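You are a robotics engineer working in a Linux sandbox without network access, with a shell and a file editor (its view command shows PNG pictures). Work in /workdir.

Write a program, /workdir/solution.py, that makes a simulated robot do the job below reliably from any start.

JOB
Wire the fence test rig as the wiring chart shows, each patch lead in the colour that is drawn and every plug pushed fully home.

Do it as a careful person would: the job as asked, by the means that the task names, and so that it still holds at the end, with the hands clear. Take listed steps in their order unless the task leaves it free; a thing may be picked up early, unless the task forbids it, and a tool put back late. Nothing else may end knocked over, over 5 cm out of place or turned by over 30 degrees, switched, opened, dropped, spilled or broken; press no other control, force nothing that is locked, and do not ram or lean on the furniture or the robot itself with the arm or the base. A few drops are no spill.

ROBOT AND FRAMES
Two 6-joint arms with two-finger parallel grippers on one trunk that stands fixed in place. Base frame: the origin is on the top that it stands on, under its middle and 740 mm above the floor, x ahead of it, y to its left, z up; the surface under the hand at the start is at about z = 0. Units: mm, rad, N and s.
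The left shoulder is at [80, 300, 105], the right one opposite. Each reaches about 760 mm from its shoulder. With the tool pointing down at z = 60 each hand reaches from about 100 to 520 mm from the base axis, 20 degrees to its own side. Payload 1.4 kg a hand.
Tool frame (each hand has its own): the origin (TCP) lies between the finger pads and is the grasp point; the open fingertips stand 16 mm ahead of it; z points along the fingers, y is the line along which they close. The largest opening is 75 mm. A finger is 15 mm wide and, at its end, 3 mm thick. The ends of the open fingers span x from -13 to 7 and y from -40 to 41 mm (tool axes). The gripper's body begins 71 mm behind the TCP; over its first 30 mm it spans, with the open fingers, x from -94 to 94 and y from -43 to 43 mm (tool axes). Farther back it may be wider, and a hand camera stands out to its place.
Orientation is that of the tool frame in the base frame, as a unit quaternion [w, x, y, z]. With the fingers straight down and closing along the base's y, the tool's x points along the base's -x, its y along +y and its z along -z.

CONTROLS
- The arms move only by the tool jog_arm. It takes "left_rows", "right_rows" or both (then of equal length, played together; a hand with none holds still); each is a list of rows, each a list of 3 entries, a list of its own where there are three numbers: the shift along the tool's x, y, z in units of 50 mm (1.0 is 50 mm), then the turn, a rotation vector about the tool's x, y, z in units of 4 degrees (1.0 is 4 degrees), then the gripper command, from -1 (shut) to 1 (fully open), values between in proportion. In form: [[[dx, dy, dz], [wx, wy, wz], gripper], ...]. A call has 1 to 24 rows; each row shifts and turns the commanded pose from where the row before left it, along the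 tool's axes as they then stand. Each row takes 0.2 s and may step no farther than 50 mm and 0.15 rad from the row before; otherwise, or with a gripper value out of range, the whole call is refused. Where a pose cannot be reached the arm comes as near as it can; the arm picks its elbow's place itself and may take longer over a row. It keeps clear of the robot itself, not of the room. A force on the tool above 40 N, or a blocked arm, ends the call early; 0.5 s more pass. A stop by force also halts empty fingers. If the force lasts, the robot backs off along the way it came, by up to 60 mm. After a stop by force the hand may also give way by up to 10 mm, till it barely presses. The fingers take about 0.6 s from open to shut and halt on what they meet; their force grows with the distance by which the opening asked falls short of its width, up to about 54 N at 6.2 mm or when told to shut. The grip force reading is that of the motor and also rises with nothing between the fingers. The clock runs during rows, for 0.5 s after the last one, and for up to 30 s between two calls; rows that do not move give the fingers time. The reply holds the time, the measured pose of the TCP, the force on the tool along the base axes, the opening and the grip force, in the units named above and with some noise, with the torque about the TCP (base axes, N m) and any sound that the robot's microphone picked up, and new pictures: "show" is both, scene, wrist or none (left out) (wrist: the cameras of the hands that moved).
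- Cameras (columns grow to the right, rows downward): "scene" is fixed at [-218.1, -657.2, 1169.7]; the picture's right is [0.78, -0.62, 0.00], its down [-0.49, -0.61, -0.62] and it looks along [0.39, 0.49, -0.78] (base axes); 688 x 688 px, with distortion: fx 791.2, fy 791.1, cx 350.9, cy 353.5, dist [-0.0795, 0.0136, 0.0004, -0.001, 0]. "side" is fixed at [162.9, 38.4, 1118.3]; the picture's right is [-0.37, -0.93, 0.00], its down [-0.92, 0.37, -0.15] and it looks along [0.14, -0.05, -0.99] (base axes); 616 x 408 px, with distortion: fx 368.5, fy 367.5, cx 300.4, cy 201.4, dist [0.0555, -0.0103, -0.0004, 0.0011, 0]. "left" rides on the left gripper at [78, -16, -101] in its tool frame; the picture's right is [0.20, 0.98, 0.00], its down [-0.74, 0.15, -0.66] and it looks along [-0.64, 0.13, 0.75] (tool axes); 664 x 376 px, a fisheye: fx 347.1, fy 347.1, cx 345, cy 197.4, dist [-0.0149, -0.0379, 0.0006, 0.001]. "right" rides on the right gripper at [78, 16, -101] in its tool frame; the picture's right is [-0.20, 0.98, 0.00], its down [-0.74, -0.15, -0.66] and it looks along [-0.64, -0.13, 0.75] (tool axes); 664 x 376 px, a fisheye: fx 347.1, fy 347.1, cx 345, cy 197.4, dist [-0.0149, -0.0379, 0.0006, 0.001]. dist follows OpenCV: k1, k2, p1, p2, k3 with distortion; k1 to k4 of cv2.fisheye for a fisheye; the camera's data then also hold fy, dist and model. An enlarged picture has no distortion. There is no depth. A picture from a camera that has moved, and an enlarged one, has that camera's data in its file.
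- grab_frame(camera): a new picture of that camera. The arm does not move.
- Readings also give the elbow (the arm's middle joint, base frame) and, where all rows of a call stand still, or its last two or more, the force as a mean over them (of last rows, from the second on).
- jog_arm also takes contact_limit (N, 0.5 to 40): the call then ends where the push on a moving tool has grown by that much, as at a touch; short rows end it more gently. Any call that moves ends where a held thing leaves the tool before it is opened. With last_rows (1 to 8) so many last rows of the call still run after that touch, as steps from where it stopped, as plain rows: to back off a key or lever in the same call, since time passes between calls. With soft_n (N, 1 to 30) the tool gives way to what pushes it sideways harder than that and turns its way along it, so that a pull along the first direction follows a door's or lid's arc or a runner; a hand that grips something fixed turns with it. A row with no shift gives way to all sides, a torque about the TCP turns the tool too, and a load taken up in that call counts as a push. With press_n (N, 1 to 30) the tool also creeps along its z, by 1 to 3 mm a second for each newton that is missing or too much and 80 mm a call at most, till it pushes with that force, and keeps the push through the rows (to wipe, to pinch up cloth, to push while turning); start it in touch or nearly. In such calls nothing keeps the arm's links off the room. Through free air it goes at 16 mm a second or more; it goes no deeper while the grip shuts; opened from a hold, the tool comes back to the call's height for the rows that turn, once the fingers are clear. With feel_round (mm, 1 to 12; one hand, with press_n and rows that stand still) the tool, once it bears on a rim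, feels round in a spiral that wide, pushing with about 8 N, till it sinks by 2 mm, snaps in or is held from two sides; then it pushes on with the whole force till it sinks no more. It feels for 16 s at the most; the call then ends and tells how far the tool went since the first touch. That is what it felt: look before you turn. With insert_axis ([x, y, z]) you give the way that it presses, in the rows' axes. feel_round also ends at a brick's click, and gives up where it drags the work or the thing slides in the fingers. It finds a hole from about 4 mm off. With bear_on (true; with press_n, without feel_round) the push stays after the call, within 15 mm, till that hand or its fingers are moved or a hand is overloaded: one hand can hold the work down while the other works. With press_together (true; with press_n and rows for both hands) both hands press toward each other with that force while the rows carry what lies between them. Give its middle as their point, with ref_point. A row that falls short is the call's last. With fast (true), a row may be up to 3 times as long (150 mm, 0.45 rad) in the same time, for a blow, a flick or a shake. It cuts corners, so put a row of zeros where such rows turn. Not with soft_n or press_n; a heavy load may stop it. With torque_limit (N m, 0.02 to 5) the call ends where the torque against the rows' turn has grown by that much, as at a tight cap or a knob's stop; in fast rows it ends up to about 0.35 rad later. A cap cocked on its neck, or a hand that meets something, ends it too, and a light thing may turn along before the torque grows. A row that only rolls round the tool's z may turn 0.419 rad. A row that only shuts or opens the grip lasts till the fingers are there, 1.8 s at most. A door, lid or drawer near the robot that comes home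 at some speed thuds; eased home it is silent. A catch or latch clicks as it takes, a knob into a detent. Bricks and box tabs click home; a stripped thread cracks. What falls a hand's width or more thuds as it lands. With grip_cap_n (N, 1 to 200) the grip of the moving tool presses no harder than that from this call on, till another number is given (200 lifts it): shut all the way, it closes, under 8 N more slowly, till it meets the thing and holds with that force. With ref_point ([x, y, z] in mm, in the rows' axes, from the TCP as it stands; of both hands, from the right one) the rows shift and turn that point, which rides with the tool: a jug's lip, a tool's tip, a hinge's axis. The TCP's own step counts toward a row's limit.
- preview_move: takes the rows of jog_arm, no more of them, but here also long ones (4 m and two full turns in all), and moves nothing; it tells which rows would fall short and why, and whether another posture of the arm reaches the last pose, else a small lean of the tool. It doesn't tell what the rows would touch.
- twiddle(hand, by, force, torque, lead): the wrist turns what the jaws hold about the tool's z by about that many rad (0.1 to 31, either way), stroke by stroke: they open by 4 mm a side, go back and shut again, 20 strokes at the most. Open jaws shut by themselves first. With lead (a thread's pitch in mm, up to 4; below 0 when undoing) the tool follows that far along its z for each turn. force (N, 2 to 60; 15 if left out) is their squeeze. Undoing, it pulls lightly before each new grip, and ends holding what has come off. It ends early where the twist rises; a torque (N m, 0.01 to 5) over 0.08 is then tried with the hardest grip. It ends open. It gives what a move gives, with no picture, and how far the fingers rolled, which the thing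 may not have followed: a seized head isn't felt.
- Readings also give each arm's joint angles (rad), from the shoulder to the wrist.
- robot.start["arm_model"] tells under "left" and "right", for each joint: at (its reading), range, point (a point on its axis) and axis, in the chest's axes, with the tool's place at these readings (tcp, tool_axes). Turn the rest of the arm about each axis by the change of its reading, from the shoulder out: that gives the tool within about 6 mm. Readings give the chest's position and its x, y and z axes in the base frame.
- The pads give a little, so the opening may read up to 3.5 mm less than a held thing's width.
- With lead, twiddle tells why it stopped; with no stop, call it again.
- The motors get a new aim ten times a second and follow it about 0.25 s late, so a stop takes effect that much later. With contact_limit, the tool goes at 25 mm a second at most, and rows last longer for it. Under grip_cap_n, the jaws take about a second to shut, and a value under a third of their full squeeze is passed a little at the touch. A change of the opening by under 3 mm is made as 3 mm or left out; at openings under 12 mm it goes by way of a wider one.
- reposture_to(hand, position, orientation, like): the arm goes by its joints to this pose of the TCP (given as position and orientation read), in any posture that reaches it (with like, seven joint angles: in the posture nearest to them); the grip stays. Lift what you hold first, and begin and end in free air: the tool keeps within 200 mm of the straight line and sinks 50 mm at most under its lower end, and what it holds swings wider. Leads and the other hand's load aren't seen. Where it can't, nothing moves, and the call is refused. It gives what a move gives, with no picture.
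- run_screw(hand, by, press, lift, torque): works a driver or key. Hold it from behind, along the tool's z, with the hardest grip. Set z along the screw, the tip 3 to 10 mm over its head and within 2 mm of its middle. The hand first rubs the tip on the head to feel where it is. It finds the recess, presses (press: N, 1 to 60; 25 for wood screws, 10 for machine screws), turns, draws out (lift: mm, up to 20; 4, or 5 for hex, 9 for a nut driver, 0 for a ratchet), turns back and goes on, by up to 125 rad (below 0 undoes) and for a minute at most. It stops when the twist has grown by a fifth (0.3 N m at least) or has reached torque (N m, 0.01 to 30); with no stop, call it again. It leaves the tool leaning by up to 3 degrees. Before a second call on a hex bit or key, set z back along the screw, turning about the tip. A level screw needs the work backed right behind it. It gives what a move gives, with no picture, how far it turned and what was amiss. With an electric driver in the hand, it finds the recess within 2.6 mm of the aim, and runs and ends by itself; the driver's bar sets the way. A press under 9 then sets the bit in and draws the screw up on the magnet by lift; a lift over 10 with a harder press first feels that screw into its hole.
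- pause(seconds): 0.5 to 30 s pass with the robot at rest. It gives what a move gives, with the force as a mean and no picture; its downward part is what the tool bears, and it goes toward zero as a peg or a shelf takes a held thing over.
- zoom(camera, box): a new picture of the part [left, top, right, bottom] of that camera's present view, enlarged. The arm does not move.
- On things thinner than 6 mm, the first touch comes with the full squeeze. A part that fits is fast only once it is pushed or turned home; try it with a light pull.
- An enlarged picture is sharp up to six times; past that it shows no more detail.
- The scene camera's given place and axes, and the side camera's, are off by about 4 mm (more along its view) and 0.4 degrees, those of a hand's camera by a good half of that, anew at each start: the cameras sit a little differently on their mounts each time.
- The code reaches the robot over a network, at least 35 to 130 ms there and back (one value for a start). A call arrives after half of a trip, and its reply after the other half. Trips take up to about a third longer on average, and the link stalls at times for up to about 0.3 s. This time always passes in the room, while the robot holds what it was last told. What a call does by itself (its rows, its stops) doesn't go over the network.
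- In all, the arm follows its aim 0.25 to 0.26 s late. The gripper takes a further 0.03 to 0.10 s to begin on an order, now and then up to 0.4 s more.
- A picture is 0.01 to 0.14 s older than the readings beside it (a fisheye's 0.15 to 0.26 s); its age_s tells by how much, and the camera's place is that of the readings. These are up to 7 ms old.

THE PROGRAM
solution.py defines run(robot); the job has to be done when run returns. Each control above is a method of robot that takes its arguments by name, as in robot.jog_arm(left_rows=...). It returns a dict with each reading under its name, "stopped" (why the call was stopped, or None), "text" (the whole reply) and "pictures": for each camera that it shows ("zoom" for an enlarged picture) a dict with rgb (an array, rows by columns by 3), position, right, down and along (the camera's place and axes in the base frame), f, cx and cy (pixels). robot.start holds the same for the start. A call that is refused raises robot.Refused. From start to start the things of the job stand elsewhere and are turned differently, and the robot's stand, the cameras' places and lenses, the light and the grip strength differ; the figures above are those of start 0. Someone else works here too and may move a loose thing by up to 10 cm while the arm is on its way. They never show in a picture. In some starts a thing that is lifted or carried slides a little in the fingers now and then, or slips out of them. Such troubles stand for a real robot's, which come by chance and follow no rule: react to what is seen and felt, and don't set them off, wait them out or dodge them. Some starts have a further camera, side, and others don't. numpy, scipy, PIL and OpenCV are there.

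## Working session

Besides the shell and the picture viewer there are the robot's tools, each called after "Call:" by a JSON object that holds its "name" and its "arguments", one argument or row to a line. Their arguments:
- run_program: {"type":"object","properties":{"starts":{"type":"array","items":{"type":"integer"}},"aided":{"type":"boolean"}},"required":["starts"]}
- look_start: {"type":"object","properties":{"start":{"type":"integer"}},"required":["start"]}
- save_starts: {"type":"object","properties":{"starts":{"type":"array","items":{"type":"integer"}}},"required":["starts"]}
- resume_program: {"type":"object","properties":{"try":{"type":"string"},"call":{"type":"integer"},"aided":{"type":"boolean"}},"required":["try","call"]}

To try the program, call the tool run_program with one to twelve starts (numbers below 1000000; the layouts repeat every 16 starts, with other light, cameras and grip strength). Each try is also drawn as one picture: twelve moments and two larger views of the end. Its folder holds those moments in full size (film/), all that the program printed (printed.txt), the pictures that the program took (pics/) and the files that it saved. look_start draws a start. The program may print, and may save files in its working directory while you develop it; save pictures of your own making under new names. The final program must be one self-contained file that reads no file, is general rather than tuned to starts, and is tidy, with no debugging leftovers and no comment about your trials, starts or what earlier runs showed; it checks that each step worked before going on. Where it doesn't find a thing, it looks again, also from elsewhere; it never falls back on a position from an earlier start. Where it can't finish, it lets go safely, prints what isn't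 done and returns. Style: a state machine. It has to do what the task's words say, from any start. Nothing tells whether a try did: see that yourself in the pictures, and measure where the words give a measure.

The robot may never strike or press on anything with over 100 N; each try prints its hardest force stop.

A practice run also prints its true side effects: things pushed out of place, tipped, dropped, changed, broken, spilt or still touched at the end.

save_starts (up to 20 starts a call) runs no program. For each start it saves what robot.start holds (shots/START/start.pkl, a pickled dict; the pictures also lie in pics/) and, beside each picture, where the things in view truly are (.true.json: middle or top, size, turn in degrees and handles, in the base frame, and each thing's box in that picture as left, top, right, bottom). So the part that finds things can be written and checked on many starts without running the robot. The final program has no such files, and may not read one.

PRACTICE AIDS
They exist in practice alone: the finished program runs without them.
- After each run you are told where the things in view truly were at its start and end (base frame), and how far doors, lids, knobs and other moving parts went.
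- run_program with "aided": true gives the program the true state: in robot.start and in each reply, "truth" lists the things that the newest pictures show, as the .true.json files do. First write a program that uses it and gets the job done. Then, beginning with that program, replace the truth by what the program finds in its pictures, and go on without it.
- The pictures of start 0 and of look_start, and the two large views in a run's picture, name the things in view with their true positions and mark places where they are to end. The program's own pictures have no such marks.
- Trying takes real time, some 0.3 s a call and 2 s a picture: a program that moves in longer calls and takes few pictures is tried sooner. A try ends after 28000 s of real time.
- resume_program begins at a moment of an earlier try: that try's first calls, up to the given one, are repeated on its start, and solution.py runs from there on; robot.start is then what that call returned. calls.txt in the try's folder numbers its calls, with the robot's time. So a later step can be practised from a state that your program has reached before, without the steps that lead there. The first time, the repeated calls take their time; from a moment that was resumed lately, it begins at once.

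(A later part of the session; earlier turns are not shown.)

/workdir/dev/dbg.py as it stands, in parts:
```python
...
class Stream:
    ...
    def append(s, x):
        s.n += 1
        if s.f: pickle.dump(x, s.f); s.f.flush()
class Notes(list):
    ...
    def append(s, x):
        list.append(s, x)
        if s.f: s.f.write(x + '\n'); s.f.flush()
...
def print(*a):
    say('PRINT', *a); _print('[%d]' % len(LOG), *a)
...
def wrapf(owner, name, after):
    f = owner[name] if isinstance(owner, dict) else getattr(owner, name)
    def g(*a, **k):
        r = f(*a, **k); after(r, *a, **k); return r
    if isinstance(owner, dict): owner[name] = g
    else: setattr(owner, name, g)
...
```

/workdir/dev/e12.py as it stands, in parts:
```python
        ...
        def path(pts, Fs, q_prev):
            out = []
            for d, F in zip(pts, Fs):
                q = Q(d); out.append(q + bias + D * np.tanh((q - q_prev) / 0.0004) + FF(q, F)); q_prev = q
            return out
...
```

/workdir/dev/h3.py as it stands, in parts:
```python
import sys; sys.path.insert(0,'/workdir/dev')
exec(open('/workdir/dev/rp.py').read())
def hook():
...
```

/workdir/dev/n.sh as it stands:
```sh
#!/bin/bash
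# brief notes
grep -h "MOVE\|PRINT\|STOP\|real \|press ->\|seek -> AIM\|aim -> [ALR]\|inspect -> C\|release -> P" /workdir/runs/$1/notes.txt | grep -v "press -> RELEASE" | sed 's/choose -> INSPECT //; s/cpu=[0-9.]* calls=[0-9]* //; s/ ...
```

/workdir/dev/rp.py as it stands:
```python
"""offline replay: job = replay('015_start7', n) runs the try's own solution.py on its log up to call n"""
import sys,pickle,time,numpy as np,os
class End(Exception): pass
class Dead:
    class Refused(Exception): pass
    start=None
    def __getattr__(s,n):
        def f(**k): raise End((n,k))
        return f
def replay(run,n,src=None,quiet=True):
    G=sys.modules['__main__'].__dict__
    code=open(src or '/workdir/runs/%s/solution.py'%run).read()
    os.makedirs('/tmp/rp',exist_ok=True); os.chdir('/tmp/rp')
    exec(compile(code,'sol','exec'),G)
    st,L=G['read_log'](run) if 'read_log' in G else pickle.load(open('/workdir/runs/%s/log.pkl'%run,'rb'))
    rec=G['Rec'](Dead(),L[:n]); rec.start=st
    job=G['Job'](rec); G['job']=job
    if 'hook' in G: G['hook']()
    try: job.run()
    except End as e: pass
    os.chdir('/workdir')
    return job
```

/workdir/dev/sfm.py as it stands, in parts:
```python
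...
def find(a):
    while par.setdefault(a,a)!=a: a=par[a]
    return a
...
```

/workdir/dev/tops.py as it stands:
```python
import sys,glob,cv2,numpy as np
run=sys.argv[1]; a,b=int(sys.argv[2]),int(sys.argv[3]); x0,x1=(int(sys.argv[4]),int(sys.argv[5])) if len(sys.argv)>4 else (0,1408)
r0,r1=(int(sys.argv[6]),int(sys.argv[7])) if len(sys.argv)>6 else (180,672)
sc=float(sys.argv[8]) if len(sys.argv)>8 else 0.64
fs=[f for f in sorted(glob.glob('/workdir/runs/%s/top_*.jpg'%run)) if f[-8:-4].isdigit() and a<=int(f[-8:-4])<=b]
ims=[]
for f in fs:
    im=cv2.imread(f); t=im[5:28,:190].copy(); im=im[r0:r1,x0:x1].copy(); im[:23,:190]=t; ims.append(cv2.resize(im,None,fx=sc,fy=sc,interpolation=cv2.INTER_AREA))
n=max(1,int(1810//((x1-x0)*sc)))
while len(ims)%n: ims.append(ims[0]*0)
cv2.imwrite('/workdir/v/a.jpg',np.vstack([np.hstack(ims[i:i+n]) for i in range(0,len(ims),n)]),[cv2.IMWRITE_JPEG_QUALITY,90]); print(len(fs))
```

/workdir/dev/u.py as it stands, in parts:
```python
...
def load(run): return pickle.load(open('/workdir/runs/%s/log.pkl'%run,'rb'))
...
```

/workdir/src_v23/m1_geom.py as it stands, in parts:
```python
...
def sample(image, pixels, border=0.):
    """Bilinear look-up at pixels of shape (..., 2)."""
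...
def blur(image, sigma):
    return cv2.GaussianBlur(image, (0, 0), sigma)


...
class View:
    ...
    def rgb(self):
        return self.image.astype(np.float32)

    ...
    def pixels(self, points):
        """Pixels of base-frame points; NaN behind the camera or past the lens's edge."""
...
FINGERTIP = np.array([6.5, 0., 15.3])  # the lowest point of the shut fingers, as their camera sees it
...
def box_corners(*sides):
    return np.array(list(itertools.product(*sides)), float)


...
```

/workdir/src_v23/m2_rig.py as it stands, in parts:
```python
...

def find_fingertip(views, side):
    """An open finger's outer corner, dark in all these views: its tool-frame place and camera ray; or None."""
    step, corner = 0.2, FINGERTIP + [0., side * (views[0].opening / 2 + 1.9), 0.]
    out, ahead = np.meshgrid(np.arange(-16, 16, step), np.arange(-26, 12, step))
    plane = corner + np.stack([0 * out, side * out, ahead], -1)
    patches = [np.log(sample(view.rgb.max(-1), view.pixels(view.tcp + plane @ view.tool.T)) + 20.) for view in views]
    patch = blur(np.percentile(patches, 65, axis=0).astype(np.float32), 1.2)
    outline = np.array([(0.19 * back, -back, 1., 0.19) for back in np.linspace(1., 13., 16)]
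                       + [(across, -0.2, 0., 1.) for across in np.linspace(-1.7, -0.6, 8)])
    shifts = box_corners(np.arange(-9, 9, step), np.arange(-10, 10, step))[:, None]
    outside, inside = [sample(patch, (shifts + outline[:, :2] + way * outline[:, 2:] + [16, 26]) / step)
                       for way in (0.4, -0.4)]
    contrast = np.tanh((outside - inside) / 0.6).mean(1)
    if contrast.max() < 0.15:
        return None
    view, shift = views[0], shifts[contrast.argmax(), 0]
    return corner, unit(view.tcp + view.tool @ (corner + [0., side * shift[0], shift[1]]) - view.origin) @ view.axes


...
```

```bash
cd /workdir; awk -F'[][]' '$2>=566 && $2<=584' runs/023_start34/notes.txt | cut -c1-170; echo; awk -F'[][]' '$2>=611 && $2<=622' runs/023_start39/notes.txt | cut -c1-170;  echo; awk -F'[][]' '$2>=668 && $2<=700' runs/023_start39/notes.txt | cut -c1-170; python dev/tops.py 023_start39 566 848 150 750 230 600 0.75
```

```text
[566] survey -> CHOOSE t=1232 cpu=1.2 calls=4 
[566] choose -> INSPECT t=1232 cpu=1.1 calls=0 MOVE 21: left red end 1 u=-117 hd=9 -> None RELAY u=134 d=196 hd=24 tilt 0.7 False
[569]   settle err [ 0.2 -0.2 -0.5] fric [1.7 6.5 8.4 4.6 4.  3.3]
[570]   fit 0.91 red [325.2 383.5  10.3] moved [-3.5  1.4  3.4] [ 0.5 -0.4 -0.2] in hand [  7.3   1.7 -32.8]
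[570] inspect -> GRASP t=1241 cpu=0.6 calls=4 
[571]   slide err [ 0.8 -0.4  1.3] [ 0.2 -0.2 -0.3] tipz 23.3
[572]   slide err [-0.9 -0.3  4.3] [-0.   0.2  0. ] tipz 7.3
[573]   slide err [-0.8 -1.2 10.2] [-0.1 -0.6 -0.2] tipz 6.8
[574] STOP stopped in row 1 (left hand): the force on the tool passed its limit at 40 N (the readings are from after the stop); the commanded pose is now the measured one
[574]   grip 0.0 13.4 59.3
[575]   slide err [3.2 0.4 2.7] [ 0.4 -0.4 -0.1] tipz 7.8
[575] grasp -> RELAY t=1248 cpu=0.0 calls=5 
[580]   slide err [-2.3  1.3  1.9] [0.4 0.6 0. ] tipz 8.0
[581]   grip 40.0 39.2 0.1
[582]   slide err [-0.9  1.1 -0.3] [0.2 0.2 0.3] tipz 36.0
[582] relay -> SURVEY t=1270 cpu=0.3 calls=7 

[611] survey -> CHOOSE t=1403 cpu=1.6 calls=6 
[611] choose -> INSPECT t=1403 cpu=0.3 calls=0 MOVE 25: left black end 0 u=254 hd=-22 -> BATTERY - 
[614]   settle err [0.1 0.6 0.3] fric [3.1 7.2 8.8 6.6 5.8 6.7]
[615]   fit 0.75 black [309.9 157.5   6.5] moved [-1.2 -2.2 -0.4] [-2.8 -0.1 -1.5] in hand [ 10.1  -2.8 -37.5]
[615]   WIDE
[615]   fit 0.85 black [301.3 159.8   9.8] moved [-10.   -3.3   2.9] [-4.4  1.7  0.1] in hand [  1.2  -4.  -34.1]
[615] inspect -> GRASP t=1411 cpu=3.5 calls=4 
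[616]   slide err [0.8 0.6 0.4] [-0.1  0.1  0.3] tipz 22.0
[617]   slide err [0.2 0.8 1. ] [ 0.4 -0.2 -0.1] tipz 3.6
[618] STOP stopped in row 1 (left hand): the force on the tool passed its limit at 40 N (the readings are from after the stop); the commanded pose is now the measured one
[618]   grip 0.0 14.0 54.5
[618] grasp -> AIM t=1419 cpu=0.0 calls=3 
[619] STOP stopped in row 8 (left hand): the held thing left the tool; the commanded pose is now the measured one []
[619] heard thud
[619] PRINT aim: the left arm was stopped
[619] PRINT Lost hold of a black plug
[620]   grip 40.0 40.0 0.1
[621]   slide err [-0.9  1.  -0.3] [ 0.1 -0.1 -0.4] tipz 83.5
[621] recover -> SURVEY t=1425 cpu=0.1 calls=2 

[668] survey -> CHOOSE t=1526 cpu=1.6 calls=6 
[668] choose -> INSPECT t=1526 cpu=0.3 calls=0 MOVE 27: left black end 0 u=134 hd=26 -> BATTERY - 
[671]   settle err [ 1.1 -1.3  0.7] fric [3.1 4.8 5.4 5.2 7.2 5.7]
[672]   fit 0.37 black [349.5 279.9   8. ] moved [ 2.1 -0.6  1.1] [-9.3  0.8  2.2] in hand [ 12.6   1.3 -36.5]
[672]   WIDE
[672]   fit 0.85 black [348.9 278.    8.4] moved [ 0.7 -2.   1.5] [23.6 25.   3.1] in hand [ 11.2  -0.1 -36.1]
[672] inspect -> GRASP t=1535 cpu=3.7 calls=4 
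[673]   slide err [0.6 0.6 0.9] [ 0.3 -0.2  0.1] tipz 21.0
[674]   slide err [2.3 0.  2. ] [ 0.  -0.4  0.3] tipz 3.1
[675]   grip 0.0 13.7 53.7
[676]   slide err [2.7 0.6 0.3] [ 0.3 -0.4  0.3] tipz 3.5
[676] grasp -> AIM t=1544 cpu=0.0 calls=4 
[676] aim -> LAY_DOWN t=1544 cpu=0.0 calls=0 tip [-58.   13.  -38.8]
[678]   slide err [-1.4  1.1  0.8] [0.4 0.2 0.1] tipz 10.6
[679]   grip 40.0 39.8 0.1
[680]   slide err [-0.6  0.7 -1.6] [0.2 0.2 0.1] tipz 35.7
[680] lay_down -> SURVEY t=1551 cpu=0.5 calls=4 
[685] survey -> CHOOSE t=1564 cpu=1.1 calls=5 
[685] choose -> INSPECT t=1564 cpu=0.3 calls=0 MOVE 28: left black end 0 u=152 hd=30 -> BATTERY - 
[688]   settle err [-1.1  0.  -0.7] fric [3.8 5.2 5.9 5.4 8.2 6. ]
[689]   fit 0.42 black [354.2 261.3   6.9] moved [ 2.7 -1.4  0. ] [1.6 1.9 5.4] in hand [ 14.7  -2.2 -36. ]
[689]   WIDE
[689]   fit 0.73 black [347.  254.8  11.4] moved [-6.8 -3.4  4.5] [-14.4  23.1   9.8] in hand [  5.2  -4.  -31.5]
[689] inspect -> GRASP t=1572 cpu=3.8 calls=4 
[690]   slide err [0.3 0.4 0.7] [ 0.3 -0.3 -0.2] tipz 23.9
[691]   slide err [1.1 0.3 0.2] [-0.2 -0.3  0.3] tipz 4.3
[692]   grip 0.0 13.6 54.3
[693]   slide err [1.2 0.4 0.1] [-0.2 -0.   0.1] tipz 6.2
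[693] grasp -> AIM t=1582 cpu=0.0 calls=4 
[693] aim -> LAY_DOWN t=1582 cpu=0.0 calls=0 tip [-61.  -10.  -34.6]
[695]   slide err [ 1.1 -0.5  0.4] [-0.2 -0.1 -0.2] tipz 8.4
[696]   grip 40.0 39.5 0.2
[697]   slide err [-0.3  1.5 -0.4] [-0.  -0.1  0.1] tipz 33.2
[697] lay_down -> SURVEY t=1590 cpu=0.6 calls=4 
16
```

View /workdir/v/a.jpg

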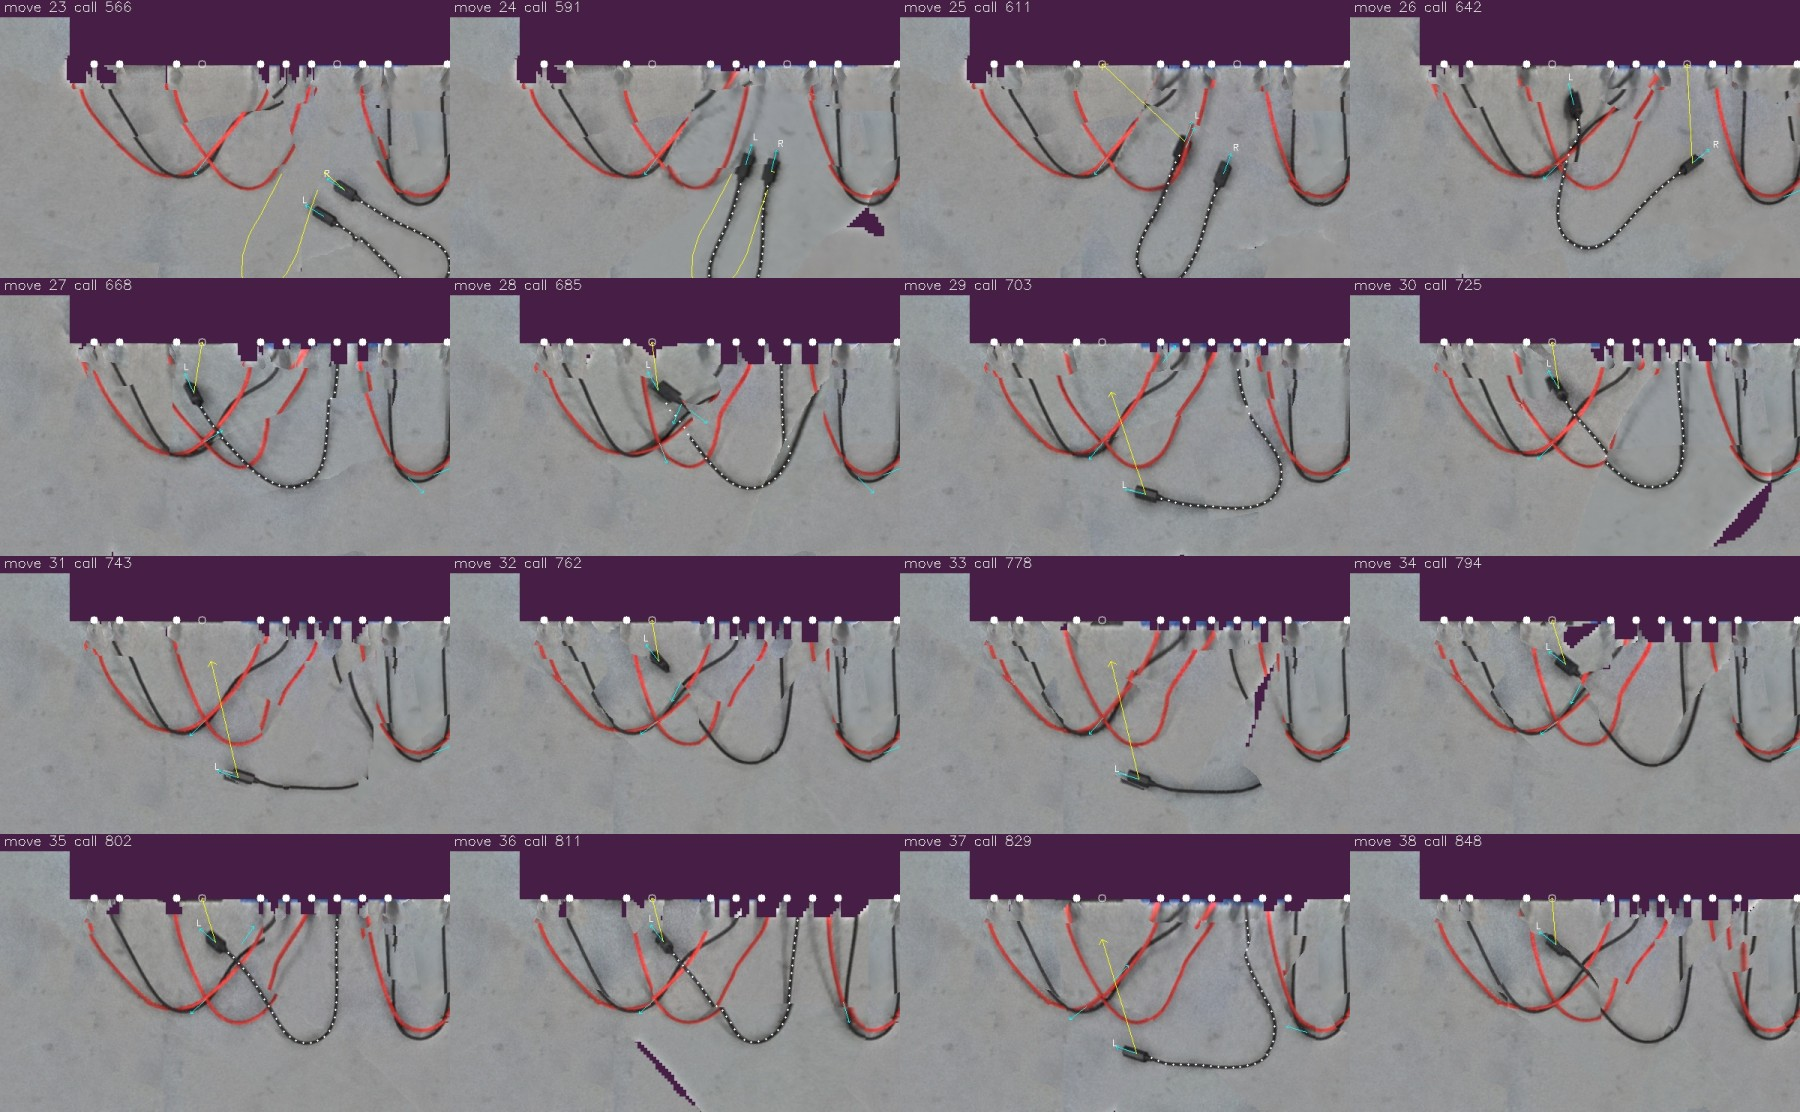

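```bash
cd /workdir; python - <<'EOF'
import re,glob
num=lambda s:[float(x) for x in re.findall(r'-?\d+\.?\d*',s)]
for f in sorted(glob.glob('runs/023*/notes.txt')):
    L=open(f).read().split('\n')
    for i,l in enumerate(L):
        if 'inspect -> GRASP' in l:
            j=i+1; S=[]
            while 'slide err' in L[j] or 'STOP' in L[j]: S.append(L[j]); j+=1
            S=[s for s in S if 'slide' in s]
            fit=L[i-1] if 'fit' in L[i-1] else L[i-2]
            nxt=[x for x in L[j:j+9] if ' fit ' in x or '->' in x][:3]
            if len(S)>2: print(f[9:16],l[:6],'z',num(fit.split(']')[1])[-1],'tipz',[s.split()[-1] for s in S[1:]],L[j].split()[3], [x[x.find('in hand'):] if 'fit' in x else ' '.join(x.split()[1:4]) for x in nxt])
print()
for f in sorted(glob.glob('runs/02[023]*/notes.txt')):
    L=open(f).read().split('\n')
    for i,l in enumerate(L):
        if 'inspect -> GRASP' in l:
            F=[x for x in L[i-4:i] if ' fit ' in x]; fit=max(F,key=lambda x:float(x.split()[2]))
            p=num(fit.split('moved')[1])[4]
            if abs(p)>9:
                nxt=[x for x in L[i+1:i+12] if ' fit ' in x or '->' in x][:3]
                print(f[5:16],l[:6],'sc',fit.split()[2],'z',num(fit.split(']')[1])[-1],'pitch',p,['%s dp %s'%(x.split()[2],num(x.split('moved')[1])[4]) if 'fit' in x else ' '.join(x.split()[1:4]) for x in nxt])
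EOF
```

```text
start32 [245]  z 9.5 tipz ['5.9', '3.4'] 13.6 ['grasp -> RELAY', 'relay -> SURVEY', 'survey -> CHOOSE']
start32 [271]  z 13.8 tipz ['9.8', '7.0'] 13.6 ['grasp -> RELAY', 'relay -> SURVEY', 'survey -> CHOOSE']
start32 [725]  z 12.9 tipz ['8.9', '6.8'] 13.6 ['grasp -> LAY_DOWN', 'lay_down -> SURVEY', 'survey -> CHOOSE']
start32 [742]  z 9.9 tipz ['7.2', '6.6'] 13.6 ['grasp -> LAY_DOWN', 'lay_down -> SURVEY', 'survey -> CHOOSE']
start34 [228]  z 8.7 tipz ['5.8', '5.5'] 13.4 ['grasp -> RELAY', 'relay -> SURVEY', 'survey -> CHOOSE']
start34 [335]  z 8.5 tipz ['6.1', '5.6'] 13.4 ['grasp -> AIM', 'in hand [  8.5   2.  -12.8]', 'aim -> SEEK']
start34 [359]  z 8.9 tipz ['5.7', '5.4'] 13.3 ['grasp -> AIM', 'in hand [ 12.3   2.  -13. ]', 'aim -> SEEK']
start34 [405]  z 10.8 tipz ['8.2', '6.4'] 13.3 ['grasp -> RELAY', 'relay -> SURVEY', 'survey -> CHOOSE']
start34 [423]  z 10.7 tipz ['8.2', '7.6'] 13.4 ['grasp -> AIM', 'in hand [  8.8   1.9 -11.8]', 'aim -> SEEK']
start34 [474]  z 8.9 tipz ['5.9', '5.6'] 13.4 ['grasp -> AIM', 'in hand [  9.6   1.8 -12.6]', 'aim -> SEEK']
start34 [498]  z 9.2 tipz ['6.2', '5.7'] 13.4 ['grasp -> RELAY', 'relay -> SURVEY', 'survey -> CHOOSE']
start34 [520]  z 10.6 tipz ['8.2', '7.9'] 13.4 ['grasp -> AIM', 'in hand [ 10.2   2.  -13.2]', 'aim -> SEEK']
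start34 [545]  z 10.0 tipz ['7.0', '6.8'] 13.3 ['grasp -> AIM', 'in hand [ 12.6   2.  -13.2]', 'aim -> SEEK']
start34 [570]  z 10.3 tipz ['7.3', '6.8'] 13.4 ['grasp -> RELAY', 'relay -> SURVEY', 'survey -> CHOOSE']
start34 [593]  z 10.9 tipz ['8.3', '7.7'] 13.3 ['grasp -> AIM', 'in hand [  8.6   2.  -11.7]', 'aim -> SEEK']
start34 [640]  z 10.3 tipz ['6.6', '6.4'] 13.2 ['grasp -> AIM', 'in hand [ 13.6   1.9 -13.1]', 'aim -> SEEK']
start36 [489]  z 8.7 tipz ['6.8', '3.1'] 13.3 ['grasp -> AIM', 'aim -> LAY_DOWN', 'lay_down -> SURVEY']
start39 [322]  z 10.7 tipz ['6.9', '5.0'] 13.6 ['grasp -> RELAY', 'relay -> SURVEY', 'survey -> CHOOSE']
start39 [432]  z 8.4 tipz ['11.3', '0.8'] 13.6 ['grasp -> RELAY', 'relay -> SURVEY', 'survey -> CHOOSE']
start39 [709]  z 13.5 tipz ['9.4', '7.4'] 13.3 ['grasp -> LAY_DOWN', 'lay_down -> SURVEY', 'survey -> CHOOSE']

020_start1/ [558]  sc 0.75 z 9.8 pitch 19.9 ['grasp -> AIM', '0.64 dp -1.8', 'aim -> SEEK']
022_start29 [738]  sc 0.88 z 13.4 pitch 10.6 ['grasp -> LAY_DOWN', 'lay_down -> SURVEY', 'survey -> CHOOSE']
023_start32 [770]  sc 0.91 z 12.1 pitch 12.0 ['grasp -> AIM', '0.71 dp -0.6', '0.71 dp -0.6']
023_start39 [672]  sc 0.85 z 8.4 pitch 25.0 ['grasp -> AIM', 'aim -> LAY_DOWN', 'lay_down -> SURVEY']
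023_start39 [689]  sc 0.73 z 11.4 pitch 23.1 ['grasp -> AIM', 'aim -> LAY_DOWN', 'lay_down -> SURVEY']
023_start39 [729]  sc 0.85 z 11.5 pitch 24.0 ['grasp -> AIM', 'aim -> LAY_DOWN', 'lay_down -> SURVEY']
023_start39 [766]  sc 0.91 z 12.6 pitch 23.3 ['grasp -> AIM', 'aim -> LAY_DOWN', 'lay_down -> SURVEY']
023_start39 [815]  sc 0.92 z 12.2 pitch 23.6 ['grasp -> AIM', 'aim -> LAY_DOWN', 'lay_down -> SURVEY']
023_start39 [852]  sc 0.84 z 11.8 pitch 17.3 ['grasp -> AIM', '0.75 dp 0.5', '0.75 dp 0.5']
```

```bash
cd /workdir; for f in runs/019*/notes.txt runs/02[023]*/notes.txt; do echo -n "${f:5:11} "; grep -m2 "^\[[0-9]*\]    \(left\|right\) " $f | sed 's/^.*\] \(\[[^]]*\] \[[^]]*\] \[[^]]*\]\)$/\1/' | tr '\n' ' '; grep -m1 -o "tips [0-9]" $f; done
```

```text
019_start0/ [-3.3  0.7  2.7] [ 0.3 -0.1 -0. ] [-2.9] [-4.3  1.5  3. ] [-0.2 -0.  -0.3] [-2.9] tips 4
019_start1/ [-1.5  0.4  3.3] [-0.1  0.3 -0.1] [-1.1] [ 1.6  0.3 -1.2] [ 0.2  0.1 -0.2] [-3.9] tips 4
019_start2/ [0.6 5.5 7.5] [-0.4  0.2  1.4] [-6.5] [ 0.  -0.3  1.2] [-0.1 -0.1  0. ] [-3.4] tips 4
019_start4/ [0.5 0.8 0.3] [ 0.1  0.3 -0.1] [-3.1] [ 0.9 -0.4 -0.7] [ 0.2 -0.1  0. ] [-2.7] tips 4
019_start5/ [-4.6  1.5  3.9] [-0.  0. -0.] [-2.6] [-4.9 -1.8  3.9] [0.2 0.  0. ] [-1.4] tips 4
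019_start7/ [-1.2 -2.3 -1.4] [-0.1  0.  -0.1] [-2.8] [-3.4 -0.   2.1] [ 0.4  0.1 -0.1] [-2.7] tips 4
020_start1/ [-1.5  0.4  3.2] [-0.   0.3 -0.1] [-0.8] [ 1.6  0.3 -1.1] [ 0.2  0.1 -0.3] [-3.8] tips 4
020_start10 [-1.5  0.6  2.9] [ 0.2  0.  -0.1] [-3.6] [-1.6 -0.5  1.9] [0.3 0.  0. ] [-3.1] tips 4
020_start12 [-0.6  1.5  3. ] [ 0.1  0.3 -0. ] [-5.3] [-1.7 -1.2  0.8] [-0.  0. -0.] [-2.7] tips 4
020_start9/ [0.7 2.2 0.1] [ 0.1 -0.3 -0. ] [-4.2] [-0.9 -0.  -0.6] [ 0.3 -0.  -0.1] [-2.1] tips 4
022_start16 [0.2 1.3 5.3] [0.  0.1 0.1] [-2.8] [-2.2  3.2  5.6] [-0.2 -0.1 -0.1] [-3.3] tips 4
022_start19 [-2.5  3.   5. ] [-0.3  0.2  0. ] [-4.3] [-1.8  0.3  2.8] [-0.2 -0.1 -0.2] [-3.7] tips 4
022_start22 [-0.5 -2.8 -0.5] [-0.   0.2  0.1] [-3.] [-1.4  3.5  0. ] [ 0.1  0.  -0.1] [-1.2] tips 4
022_start24 [ 0.3 -0.6  2.4] [-0.1  0.2  0. ] [-3.] [-0.9 -3.7  2.7] [0.3 0.1 0.2] [-1.9] tips 4
022_start27 [ 0.1 -2.6  1.1] [-0.6  0.4 -0.1] [-0.6] [-0.8  0.4  1.9] [0.5 0.1 0. ] [-3.1] tips 4
022_start29 [-3.5 -0.9  4.5] [0.1 0.2 0.1] [-4.6] [-2.9 -0.3 -1.9] [ 0.1 -0.1 -0.1] [-3.2] tips 4
022_start30 [-1.2 -0.8  0.3] [-0.1  0.3 -0. ] [-3.3] [-2.9  0.4  3.7] [0.1 0.3 0. ] [-2.4] tips 4
022_start31 [ 0.4 -0.3 -0.3] [-0.2 -0.3  0.1] [-2.8] [-1.2 -1.5 -0.7] [ 0.3  0.2 -0.1] [-2.2] tips 4
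023_start32 [-4.5  1.1  4.9] [0.4 0.1 0.1] [-2.8] [ 0.3 -0.1  2.4] [-0.  -0.  -0.2] [-3.5] tips 4
023_start33 [-1.   2.4  0.5] [ 0.3  0.2 -0.2] [-1.7] [ 0.8  1.5 -1.8] [-0.   0.  -0.2] [-4.1] tips 4
023_start34 [-1.7  4.1  7.1] [-0.1  0.2  1.6] [-7.3] [-3.3  0.2  2.1] [ 0.  -0.1 -0. ] [-3.4] tips 4
023_start35 [-0.5  0.2  1.9] [-0.   0.   0.1] [-3.9] [-3.7 -1.6  6.1] [0.1 0.2 0.1] [-3.6] tips 4
023_start36 [-2.3  1.4  4.3] [ 0.1  0.2 -0. ] [-2.1] [ 2.2  5.1 -1.8] [-0.   0.  -0.1] [-2.6] tips 4
023_start37 [-1.9  0.4 -0.6] [-0.2 -0.2  0.1] [-3.4] [1.  3.1 0. ] [0.3 0.2 0. ] [-1.8] tips 4
023_start39 [4.5 2.3 1. ] [-0.2  0.1 -0.1] [-2.5] [ 3.3  5.4 -3.3] [ 0.1 -0.1 -0. ] [-3.1] tips 4
023_start41 [ 0.1 -0.6  1.8] [0.  0.2 0.1] [-4.2] [-0.3 -0.  -1.8] [0.2 0.2 0.1] [-2.5] tips 4
```

```bash
cd /workdir; cat > dev/h4.py <<'EOF'
import sys; sys.path.insert(0,'/workdir/dev')
exec(open('/workdir/dev/rp.py').read())
IM=[]
def hook():
    def after(r,views,side):
        step, corner = 0.2, FINGERTIP + [0., side * (views[0].opening / 2 + 1.9), 0.]
        out, ahead = np.meshgrid(np.arange(-16, 16, step), np.arange(-26, 12, step))
        plane = corner + np.stack([0 * out, side * out, ahead], -1)
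        patches = [np.log(sample(view.rgb.max(-1), view.pixels(view.tcp + plane @ view.tool.T)) + 20.) for view in views]
        patch = blur(np.percentile(patches, 65, axis=0).astype(np.float32), 1.2)
        im=cv2.cvtColor(np.clip((patch-3.3)*110,0,255).astype(np.uint8),cv2.COLOR_GRAY2BGR)
        if r is not None:
            v=views[0]; o=(v.origin-v.tcp)@v.tool; d=(v.axes@r[1])@v.tool; p=o+d*(corner[0]-o[0])/d[0]-corner
            cv2.circle(im,(int((p[1]*side+16)/step),int((p[2]+26)/step)),2,(0,0,255),-1); cv2.putText(im,'%.1f %.1f'%(p[1]*side,p[2]),(3,14),0,0.45,(0,0,255),1)
        IM.append(cv2.resize(im,None,fx=2,fy=2))
    wrapf(globals(),'find_fingertip',after)
for run in sys.argv[1:]:
    job=replay(run,54)
cv2.imwrite('/workdir/v/a.jpg',np.vstack([np.hstack(IM[k:k+4]) for k in range(0,len(IM),4)]))
EOF
export OMP_NUM_THREADS=1; python dev/h4.py 023_start34 023_start32
```

```text
(no output)
```

View /workdir/v/a.jpg

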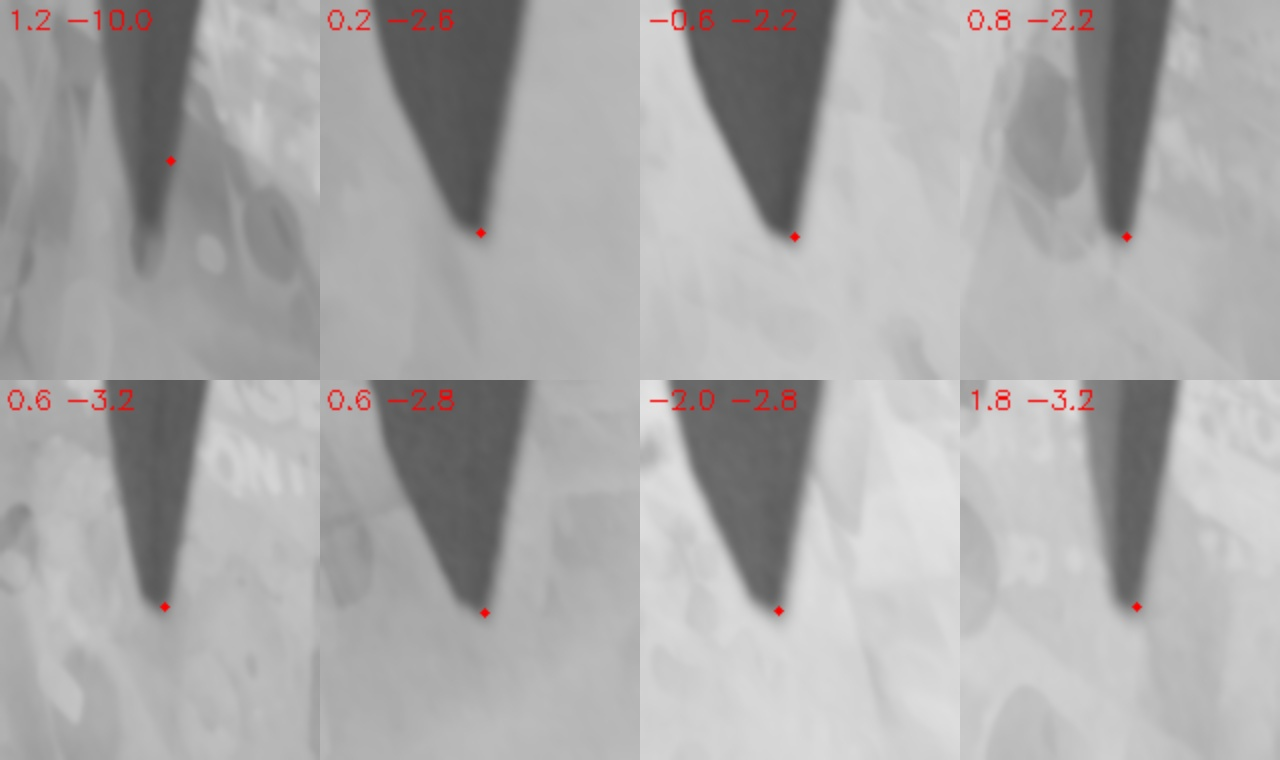

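```bash
cd /workdir; cat > dev/h5.py <<'EOF'
import sys; sys.path.insert(0,'/workdir/dev')
exec(open('/workdir/dev/rp.py').read())
OUT=[]
def hook():
    def after(r,views,side):
        step, corner = 0.2, FINGERTIP + [0., side * (views[0].opening / 2 + 1.9), 0.]
        out, ahead = np.meshgrid(np.arange(-16, 16, step), np.arange(-26, 12, step))
        plane = corner + np.stack([0 * out, side * out, ahead], -1)
        OUT.append((run,np.array([np.log(sample(view.rgb.max(-1), view.pixels(view.tcp + plane @ view.tool.T)) + 20.) for view in views])))
    wrapf(globals(),'find_fingertip',after)
for run in sys.argv[2:]:
    job=replay(run,54)
pickle.dump(OUT,open('/tmp/tips%s.pkl'%sys.argv[1],'wb'))
EOF
export OMP_NUM_THREADS=1; python dev/h5.py 0 023_start3{2,3,4,5,6,7,9} 023_start41 & python dev/h5.py 1 022_start{16,19,22,24,27,29,30,31} 020_start1{0,2}; wait
cat > dev/h6.py <<'EOF'
exec(open('/workdir/dev/t.py').read())
O=pickle.load(open('/tmp/tips0.pkl','rb'))+pickle.load(open('/tmp/tips1.pkl','rb')); step=0.2
def f(patches,pc):
    patch = blur(np.percentile(patches, pc, axis=0).astype(np.float32), 1.2)
    outline = np.array([(0.19 * back, -back, 1., 0.19) for back in np.linspace(1., 13., 16)]
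                       + [(across, -0.2, 0., 1.) for across in np.linspace(-1.7, -0.6, 8)])
    shifts = box_corners(np.arange(-9, 9, step), np.arange(-10, 10, step))[:, None]
    outside, inside = [sample(patch, (shifts + outline[:, :2] + way * outline[:, 2:] + [16, 26]) / step) for way in (0.4, -0.4)]
    contrast = np.tanh((outside - inside) / 0.6).mean(1)
    return '%4.1f %5.1f %.2f'%(*shifts[contrast.argmax(),0],contrast.max())
for k in range(0,len(O),2):
    print(O[k][0],' || '.join(' | '.join(f(O[k+j][1],pc) for j in (0,1)) for pc in (65,85,100)))
EOF
python dev/h6.py
```

```text
Traceback (most recent call last):
  File "/workdir/dev/h5.py", line 13, in <module>
    pickle.dump(OUT,open('/tmp/tips%s.pkl'%sys.argv[1],'wb'))
    ~~~~~~~~~~~^^^^^^^^^^^^^^^^^^^^^^^^^^^^^^^^^^^^^^^^^^^^^^
_pickle.PicklingError: Can't pickle <function run at 0x7fa858e61c60>: it's not the same object as __main__.run
Traceback (most recent call last):
  File "/workdir/dev/h5.py", line 13, in <module>
    pickle.dump(OUT,open('/tmp/tips%s.pkl'%sys.argv[1],'wb'))
    ~~~~~~~~~~~^^^^^^^^^^^^^^^^^^^^^^^^^^^^^^^^^^^^^^^^^^^^^^
_pickle.PicklingError: Can't pickle <function run at 0x7f0c0ae61bc0>: it's not the same object as __main__.run
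Traceback (most recent call last):
  File "/workdir/dev/h6.py", line 2, in <module>
    O=pickle.load(open('/tmp/tips0.pkl','rb'))+pickle.load(open('/tmp/tips1.pkl','rb')); step=0.2
      ~~~~~~~~~~~^^^^^^^^^^^^^^^^^^^^^^^^^^^^^
EOFError: Ran out of input
```

```bash
cd /workdir; sed -i 's/OUT.append((run,/OUT.append((RN,/; s/^for run in/for RN in/; s/replay(run,54)/replay(RN,54)/' dev/h5.py; export OMP_NUM_THREADS=1; python dev/h5.py 0 023_start3{2,3,4,5,6,7,9} 023_start41 & python dev/h5.py 1 022_start{16,19,22,24,27,29,30,31} 020_start1{0,2}; wait; python dev/h6.py
```

```text
023_start32  0.6  -3.2 0.55 |  0.6  -2.8 0.52 ||  0.6  -3.2 0.57 |  0.6  -2.6 0.58 ||  0.8  -3.2 0.66 |  0.8  -2.6 0.61
023_start32 -2.0  -2.8 0.60 |  1.8  -3.2 0.52 || -2.0  -2.8 0.61 |  1.8  -3.0 0.60 || -2.0  -2.8 0.62 |  1.8  -2.8 0.64
023_start33 -0.2  -2.0 0.48 | -0.6  -2.4 0.60 || -0.2  -2.4 0.62 | -0.6  -2.4 0.64 || -0.2  -2.2 0.68 | -0.6  -2.4 0.64
023_start34  1.2 -10.0 0.33 |  0.2  -2.6 0.50 || -0.2  -3.0 0.54 |  0.4  -2.6 0.53 || -0.0  -3.0 0.58 |  0.2  -2.6 0.62
023_start34 -0.6  -2.2 0.64 |  0.8  -2.2 0.59 || -0.6  -2.2 0.65 |  0.8  -2.0 0.61 || -0.6  -2.2 0.67 |  1.0  -2.2 0.61
023_start35 -0.0  -4.2 0.62 | -1.2  -3.8 0.50 ||  0.2  -4.4 0.65 | -1.2  -4.0 0.56 || -0.0  -4.2 0.63 | -1.2  -4.2 0.64
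023_start35 -2.0  -6.8 0.58 |  1.4  -5.8 0.57 || -2.0  -6.6 0.64 |  1.4  -5.8 0.65 || -2.0  -6.6 0.64 |  1.4  -5.8 0.71
023_start36 -0.0  -3.2 0.47 |  0.6  -3.2 0.61 || -0.0  -3.2 0.53 |  0.6  -3.2 0.61 || -0.0  -3.4 0.56 |  0.6  -3.2 0.68
023_start36 -0.8   0.6 0.61 |  0.8   1.0 0.51 || -0.8   0.6 0.68 |  0.8   1.0 0.57 || -0.8   0.4 0.70 |  0.8   1.0 0.61
023_start37  0.4  -0.6 0.50 | -0.4  -0.0 0.49 ||  0.4  -0.6 0.59 | -0.4  -0.0 0.49 ||  0.4  -0.6 0.61 | -0.4  -0.2 0.65
023_start37 -1.6  -1.8 0.67 |  0.8  -1.2 0.54 || -1.6  -2.0 0.74 |  0.8  -1.2 0.62 || -1.8  -2.0 0.77 |  0.8  -1.2 0.70
023_start39 -0.0  -1.6 0.55 | -0.2  -1.8 0.49 || -0.0  -1.6 0.58 | -0.2  -1.6 0.54 ||  0.2  -1.6 0.63 | -0.0  -1.6 0.60
023_start39 -2.2   0.4 0.61 |  1.2   0.8 0.64 || -2.2   0.4 0.60 |  1.2   0.8 0.71 || -2.0   0.8 0.62 |  1.2   0.8 0.73
023_start41 -0.0  -4.2 0.51 | -1.2  -3.8 0.54 || -0.0  -4.4 0.61 | -1.2  -3.6 0.64 || -0.0  -4.0 0.64 | -1.0  -3.4 0.61
023_start41 -0.6   1.2 0.59 |  1.0   1.6 0.57 || -0.6   1.0 0.64 |  1.0   2.0 0.61 || -0.6   1.0 0.61 |  1.0   2.0 0.62
022_start16  0.8  -4.2 0.52 | -0.0  -3.6 0.60 ||  0.6  -4.0 0.60 | -0.0  -3.8 0.64 ||  0.6  -4.2 0.66 | -0.0  -3.8 0.70
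022_start16 -1.0  -4.4 0.66 |  1.6  -4.4 0.63 || -1.0  -4.4 0.69 |  1.6  -4.2 0.67 || -1.0  -4.2 0.69 |  1.6  -4.2 0.73
022_start19  0.2  -6.2 0.63 | -1.0  -5.8 0.59 ||  0.2  -6.0 0.66 | -1.0  -5.8 0.60 ||  0.2  -6.0 0.70 | -1.2  -5.8 0.69
022_start19 -2.6  -4.0 0.65 |  1.8  -4.2 0.62 || -2.6  -4.2 0.66 |  2.0  -4.2 0.66 || -2.6  -4.0 0.68 |  2.0  -4.2 0.74
022_start22 -0.2  -1.0 0.61 | -0.2  -0.8 0.50 || -0.2  -1.0 0.65 | -0.0  -0.8 0.63 || -0.2  -0.8 0.66 | -0.0  -0.8 0.68
022_start22 -0.6  -0.0 0.58 |  1.0   0.4 0.59 || -0.4  -0.0 0.61 |  1.0   0.4 0.65 || -0.4  -0.0 0.62 |  1.0   0.6 0.64
022_start24 -0.6  -3.2 0.60 |  0.2  -2.8 0.51 || -0.6  -3.2 0.63 |  0.2  -2.6 0.55 || -0.4  -3.4 0.65 |  0.2  -2.8 0.67
022_start24 -1.6  -3.4 0.67 |  1.2  -2.6 0.65 || -1.6  -3.4 0.71 |  1.2  -2.6 0.72 || -1.6  -3.4 0.73 |  1.4  -2.8 0.80
022_start27 -1.4   0.6 0.47 |  2.4   0.4 0.67 || -1.4   0.6 0.60 |  2.4   0.6 0.67 || -1.4   0.6 0.64 |  2.4   0.6 0.69
022_start27 -2.6  -4.4 0.64 |  1.2  -3.8 0.63 || -2.6  -4.4 0.71 |  1.2  -3.6 0.64 || -2.6  -4.4 0.70 |  1.2  -3.6 0.67
022_start29  0.4  -4.0 0.55 |  0.2  -3.8 0.61 ||  0.4  -4.0 0.58 |  0.2  -3.8 0.63 ||  0.4  -4.0 0.60 |  0.2  -3.6 0.67
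022_start29 -0.2   2.0 0.64 |  1.2   2.0 0.57 || -0.0   2.2 0.65 |  1.2   2.0 0.61 || -0.0   2.2 0.70 |  1.2   2.2 0.63
022_start30 -0.0  -0.4 0.66 |  0.4  -0.4 0.51 || -0.0  -0.4 0.66 |  0.4  -0.6 0.65 || -0.0  -0.2 0.66 |  0.4  -0.4 0.67
022_start30 -1.2  -2.6 0.62 |  2.0  -2.0 0.61 || -1.2  -2.8 0.65 |  2.0  -1.8 0.64 || -1.0  -2.6 0.65 |  2.0  -1.8 0.72
022_start31  0.2  -1.0 0.46 | -0.4  -0.4 0.59 ||  0.2  -1.2 0.55 | -0.4  -0.4 0.64 ||  0.2  -1.2 0.65 | -0.4  -0.2 0.70
020_start10 -0.2  -4.4 0.55 | -1.0  -4.8 0.50 || -0.2  -4.6 0.61 | -1.0  -4.6 0.62 || -0.2  -4.6 0.69 | -0.8  -4.6 0.68
020_start10 -2.0  -2.6 0.70 |  1.8  -2.2 0.61 || -2.0  -2.6 0.74 |  1.8  -2.2 0.69 || -1.8  -2.6 0.72 |  1.8  -2.0 0.78
020_start12 -0.2  -4.4 0.58 | -0.4  -4.4 0.61 || -0.2  -4.4 0.60 | -0.4  -4.4 0.62 || -0.0  -4.4 0.57 | -0.2  -4.4 0.65
```

```bash
cd /workdir; awk -F'[][]' '$2>=484 && $2<=500' runs/023_start36/notes.txt | cut -c1-170; awk -F'[][]' '$2>=232 && $2<=258' runs/023_start35/notes.txt | cut -c1-170; bash dev/n.sh 023_start32 | tail -14;  python dev/tops.py 023_start32 560 790 200 850 230 600 0.69
```

```text
[485] survey -> CHOOSE t=1070 cpu=1.2 calls=4 
[485] choose -> INSPECT t=1070 cpu=0.3 calls=0 MOVE 19: left black end 1 u=108 hd=-22 -> PV - 
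[488]   settle err [ 0.1 -0.9  1.5] fric [3.3 8.8 6.9 4.  7.3 4.4]
[489]   fit 0.89 black [391.4 109.1   8.7] moved [-4.1 -0.7  1.8] [ 5.7 -0.1  0.8] in hand [  6.4   0.1 -36.5]
[489] inspect -> GRASP t=1078 cpu=0.6 calls=4 
[490]   slide err [1.2 0.1 0.4] [-0.1 -0.5  0. ] tipz 20.9
[491]   slide err [ 5.1 -4.3  5.3] [-1.  -1.4 -0. ] tipz 6.8
[492]   slide err [ 8.5 -3.   9.4] [-1.1 -2.1  0.2] tipz 3.1
[493]   grip 0.0 13.3 53.9
[494]   slide err [ 2.9 -0.3  0.5] [-0.4 -0.7  0.2] tipz 3.9
[494] grasp -> AIM t=1086 cpu=0.0 calls=5 
[494] aim -> LAY_DOWN t=1086 cpu=0.0 calls=0 tip [-67.3 148.6 -27.3]
[496]   slide err [0.2 0.3 0.8] [-0.  -0.   0.2] tipz 5.2
[497]   grip 40.0 40.3 0.0
[498]   slide err [1.3 1.5 0.1] [-0.1 -0.2  0.2] tipz 32.2
[498] lay_down -> SURVEY t=1093 cpu=0.3 calls=4 
[232]   fit 0.88 black [283.5 275.5  11.1] moved [ 1.9 -1.8  4.2] [ 0.8 -0.1  1.4] in hand [ 14.8  -0.2 -31.6]
[232] inspect -> GRASP t=553 cpu=1.3 calls=5 
[233]   slide err [ 0.  -0.4  0.3] [0.1 0.  0.1] tipz 23.1
[234]   slide err [0.4 0.2 1.4] [-0.2  0.1 -0. ] tipz 5.2
[235]   grip 0.0 13.4 52.4
[235] grasp -> AIM t=558 cpu=0.0 calls=3 
[238]   settle err [-0.7  0.6  1.4] fric [2.  4.4 6.9 8.1 4.5 6.4]
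[239]   fit 0.87 black [442.4 114.   37.6] moved [0.4 0.5 1.1] [-2.5  0.1 -0.5] in hand [ 11.2   0.5 -10.1]
[239]   ring [ 0.  -1.6  0.3]
[239] aim -> SEEK t=568 cpu=2.2 calls=4 tip [-10.2   2.4   2.3]
[242]   push (10.0, 10.0, 2) [ 5.1 -1.1  0.7] [-13.99, 0.71, 1.63]
[242] seek -> PRESS t=576 cpu=0.1 calls=3 tip [ 5.1 -1.1  0.7]
[243]   push (12.0, np.float64(26.0), 4) [ 3.6 -0.8 -5.9] None
[244]   push (5.0, 0.0, 2) [-12.4  -3.1  -5.7] None
[244] press -> AIM t=582 cpu=0.0 calls=2 
[245]   slide err [-0.5 -1.1 -4.3] [ 0.3  0.7 -0.1] tipz 25.2
[247]   settle err [-0.4 -1.3 -4.6] fric [1.6 4.4 6.5 7.9 3.3 4.7]
[248]   fit 0.82 black [442.4 110.1  30.6] moved [ 0.3  0.1 -0.1] [-0.6 -0.2  0.1] in hand [ 11.5   0.5 -10.1]
[248]   ring [ 0.  -0.7  0.7]
[248] aim -> AIM t=586 cpu=0.3 calls=4 tip [-10.3  -2.2  -5.3]
[249]   slide err [-1.2  0.6 -0.8] [0.3 0.3 0.1] tipz 29.1
[251]   settle err [ 0.2 -0.3  0.7] fric [1.6 4.7 6.6 8.  3.2 3.6]
[252]   fit 0.84 black [443.  112.   36.4] moved [ 0.1  0.  -0. ] [0.4 0.  0. ] in hand [ 11.5   0.5 -10.1]
[252]   ring [ 0.  -1.1  0.6]
[252] aim -> SEEK t=592 cpu=0.4 calls=4 tip [-9.7  0.2  0.8]
[255]   push (10.0, 10.0, 2) [13.   2.9  1.1] [-8.05, 0.2, -4.25]
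[255] seek -> PRESS t=601 cpu=0.1 calls=3 tip [13.   2.9  1.1]
[256] heard snap
[256]   push (12.0, np.float64(30.0), 4) [16.6  0.4  0.2] None
[256] press -> RELEASE t=604 cpu=0.0 calls=1 
[257]   grip 24.0 23.4 0.1
[258]   fit 0.91 black [469.3 112.9  35.2] moved [ 0.1  0.2 -0.3] [ 0.3  0.  -0.2] in hand [ 11.3   0.5 -10.1]
[581] t=1390 MOVE 22: left red end 0 u=276 hd=-34 -> BATTERY + 
[606] t=1440 MOVE 23: left red end 1 u=314 hd=-77 -> BAT + 
[633] t=1492 MOVE 24: right black end 0 u=773 hd=-10 -> None RELAY u=286 d=148 hd=-23 tilt 0.7 False
[656] t=1556 MOVE 25: right black end 1 u=342 hd=-5 -> BAT - 
[681] t=1602 MOVE 26: left black end 0 u=257 hd=22 -> BATTERY - 
[686] PRINT crossed
[686] inspect -> CHOOSE t=1615 
[686] choose -> TUG t=1615 MOVE 27: right black end 0 u=256 hd=29 -> None TUG u=307 d=222 hd=41 tilt 0.7 False
[703] t=1654 MOVE 28: right black end 0 u=204 hd=79 -> None shift u=144 d=211 hd=36 tilt 0.7 False
[721] t=1689 MOVE 29: right black end 0 u=142 hd=83 -> None shift u=96 d=211 hd=36 tilt 0.7 False
[738] t=1724 MOVE 30: right black end 0 u=82 hd=84 -> None shift u=156 d=55 hd=36 tilt 0.7 False
[766] t=1781 MOVE 31: left black end 0 u=159 hd=30 -> BATTERY - 
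[803] PRINT The rig is wired as the chart shows.
[803] real 3510 s, cpu 236 s, 356 MB
11
```

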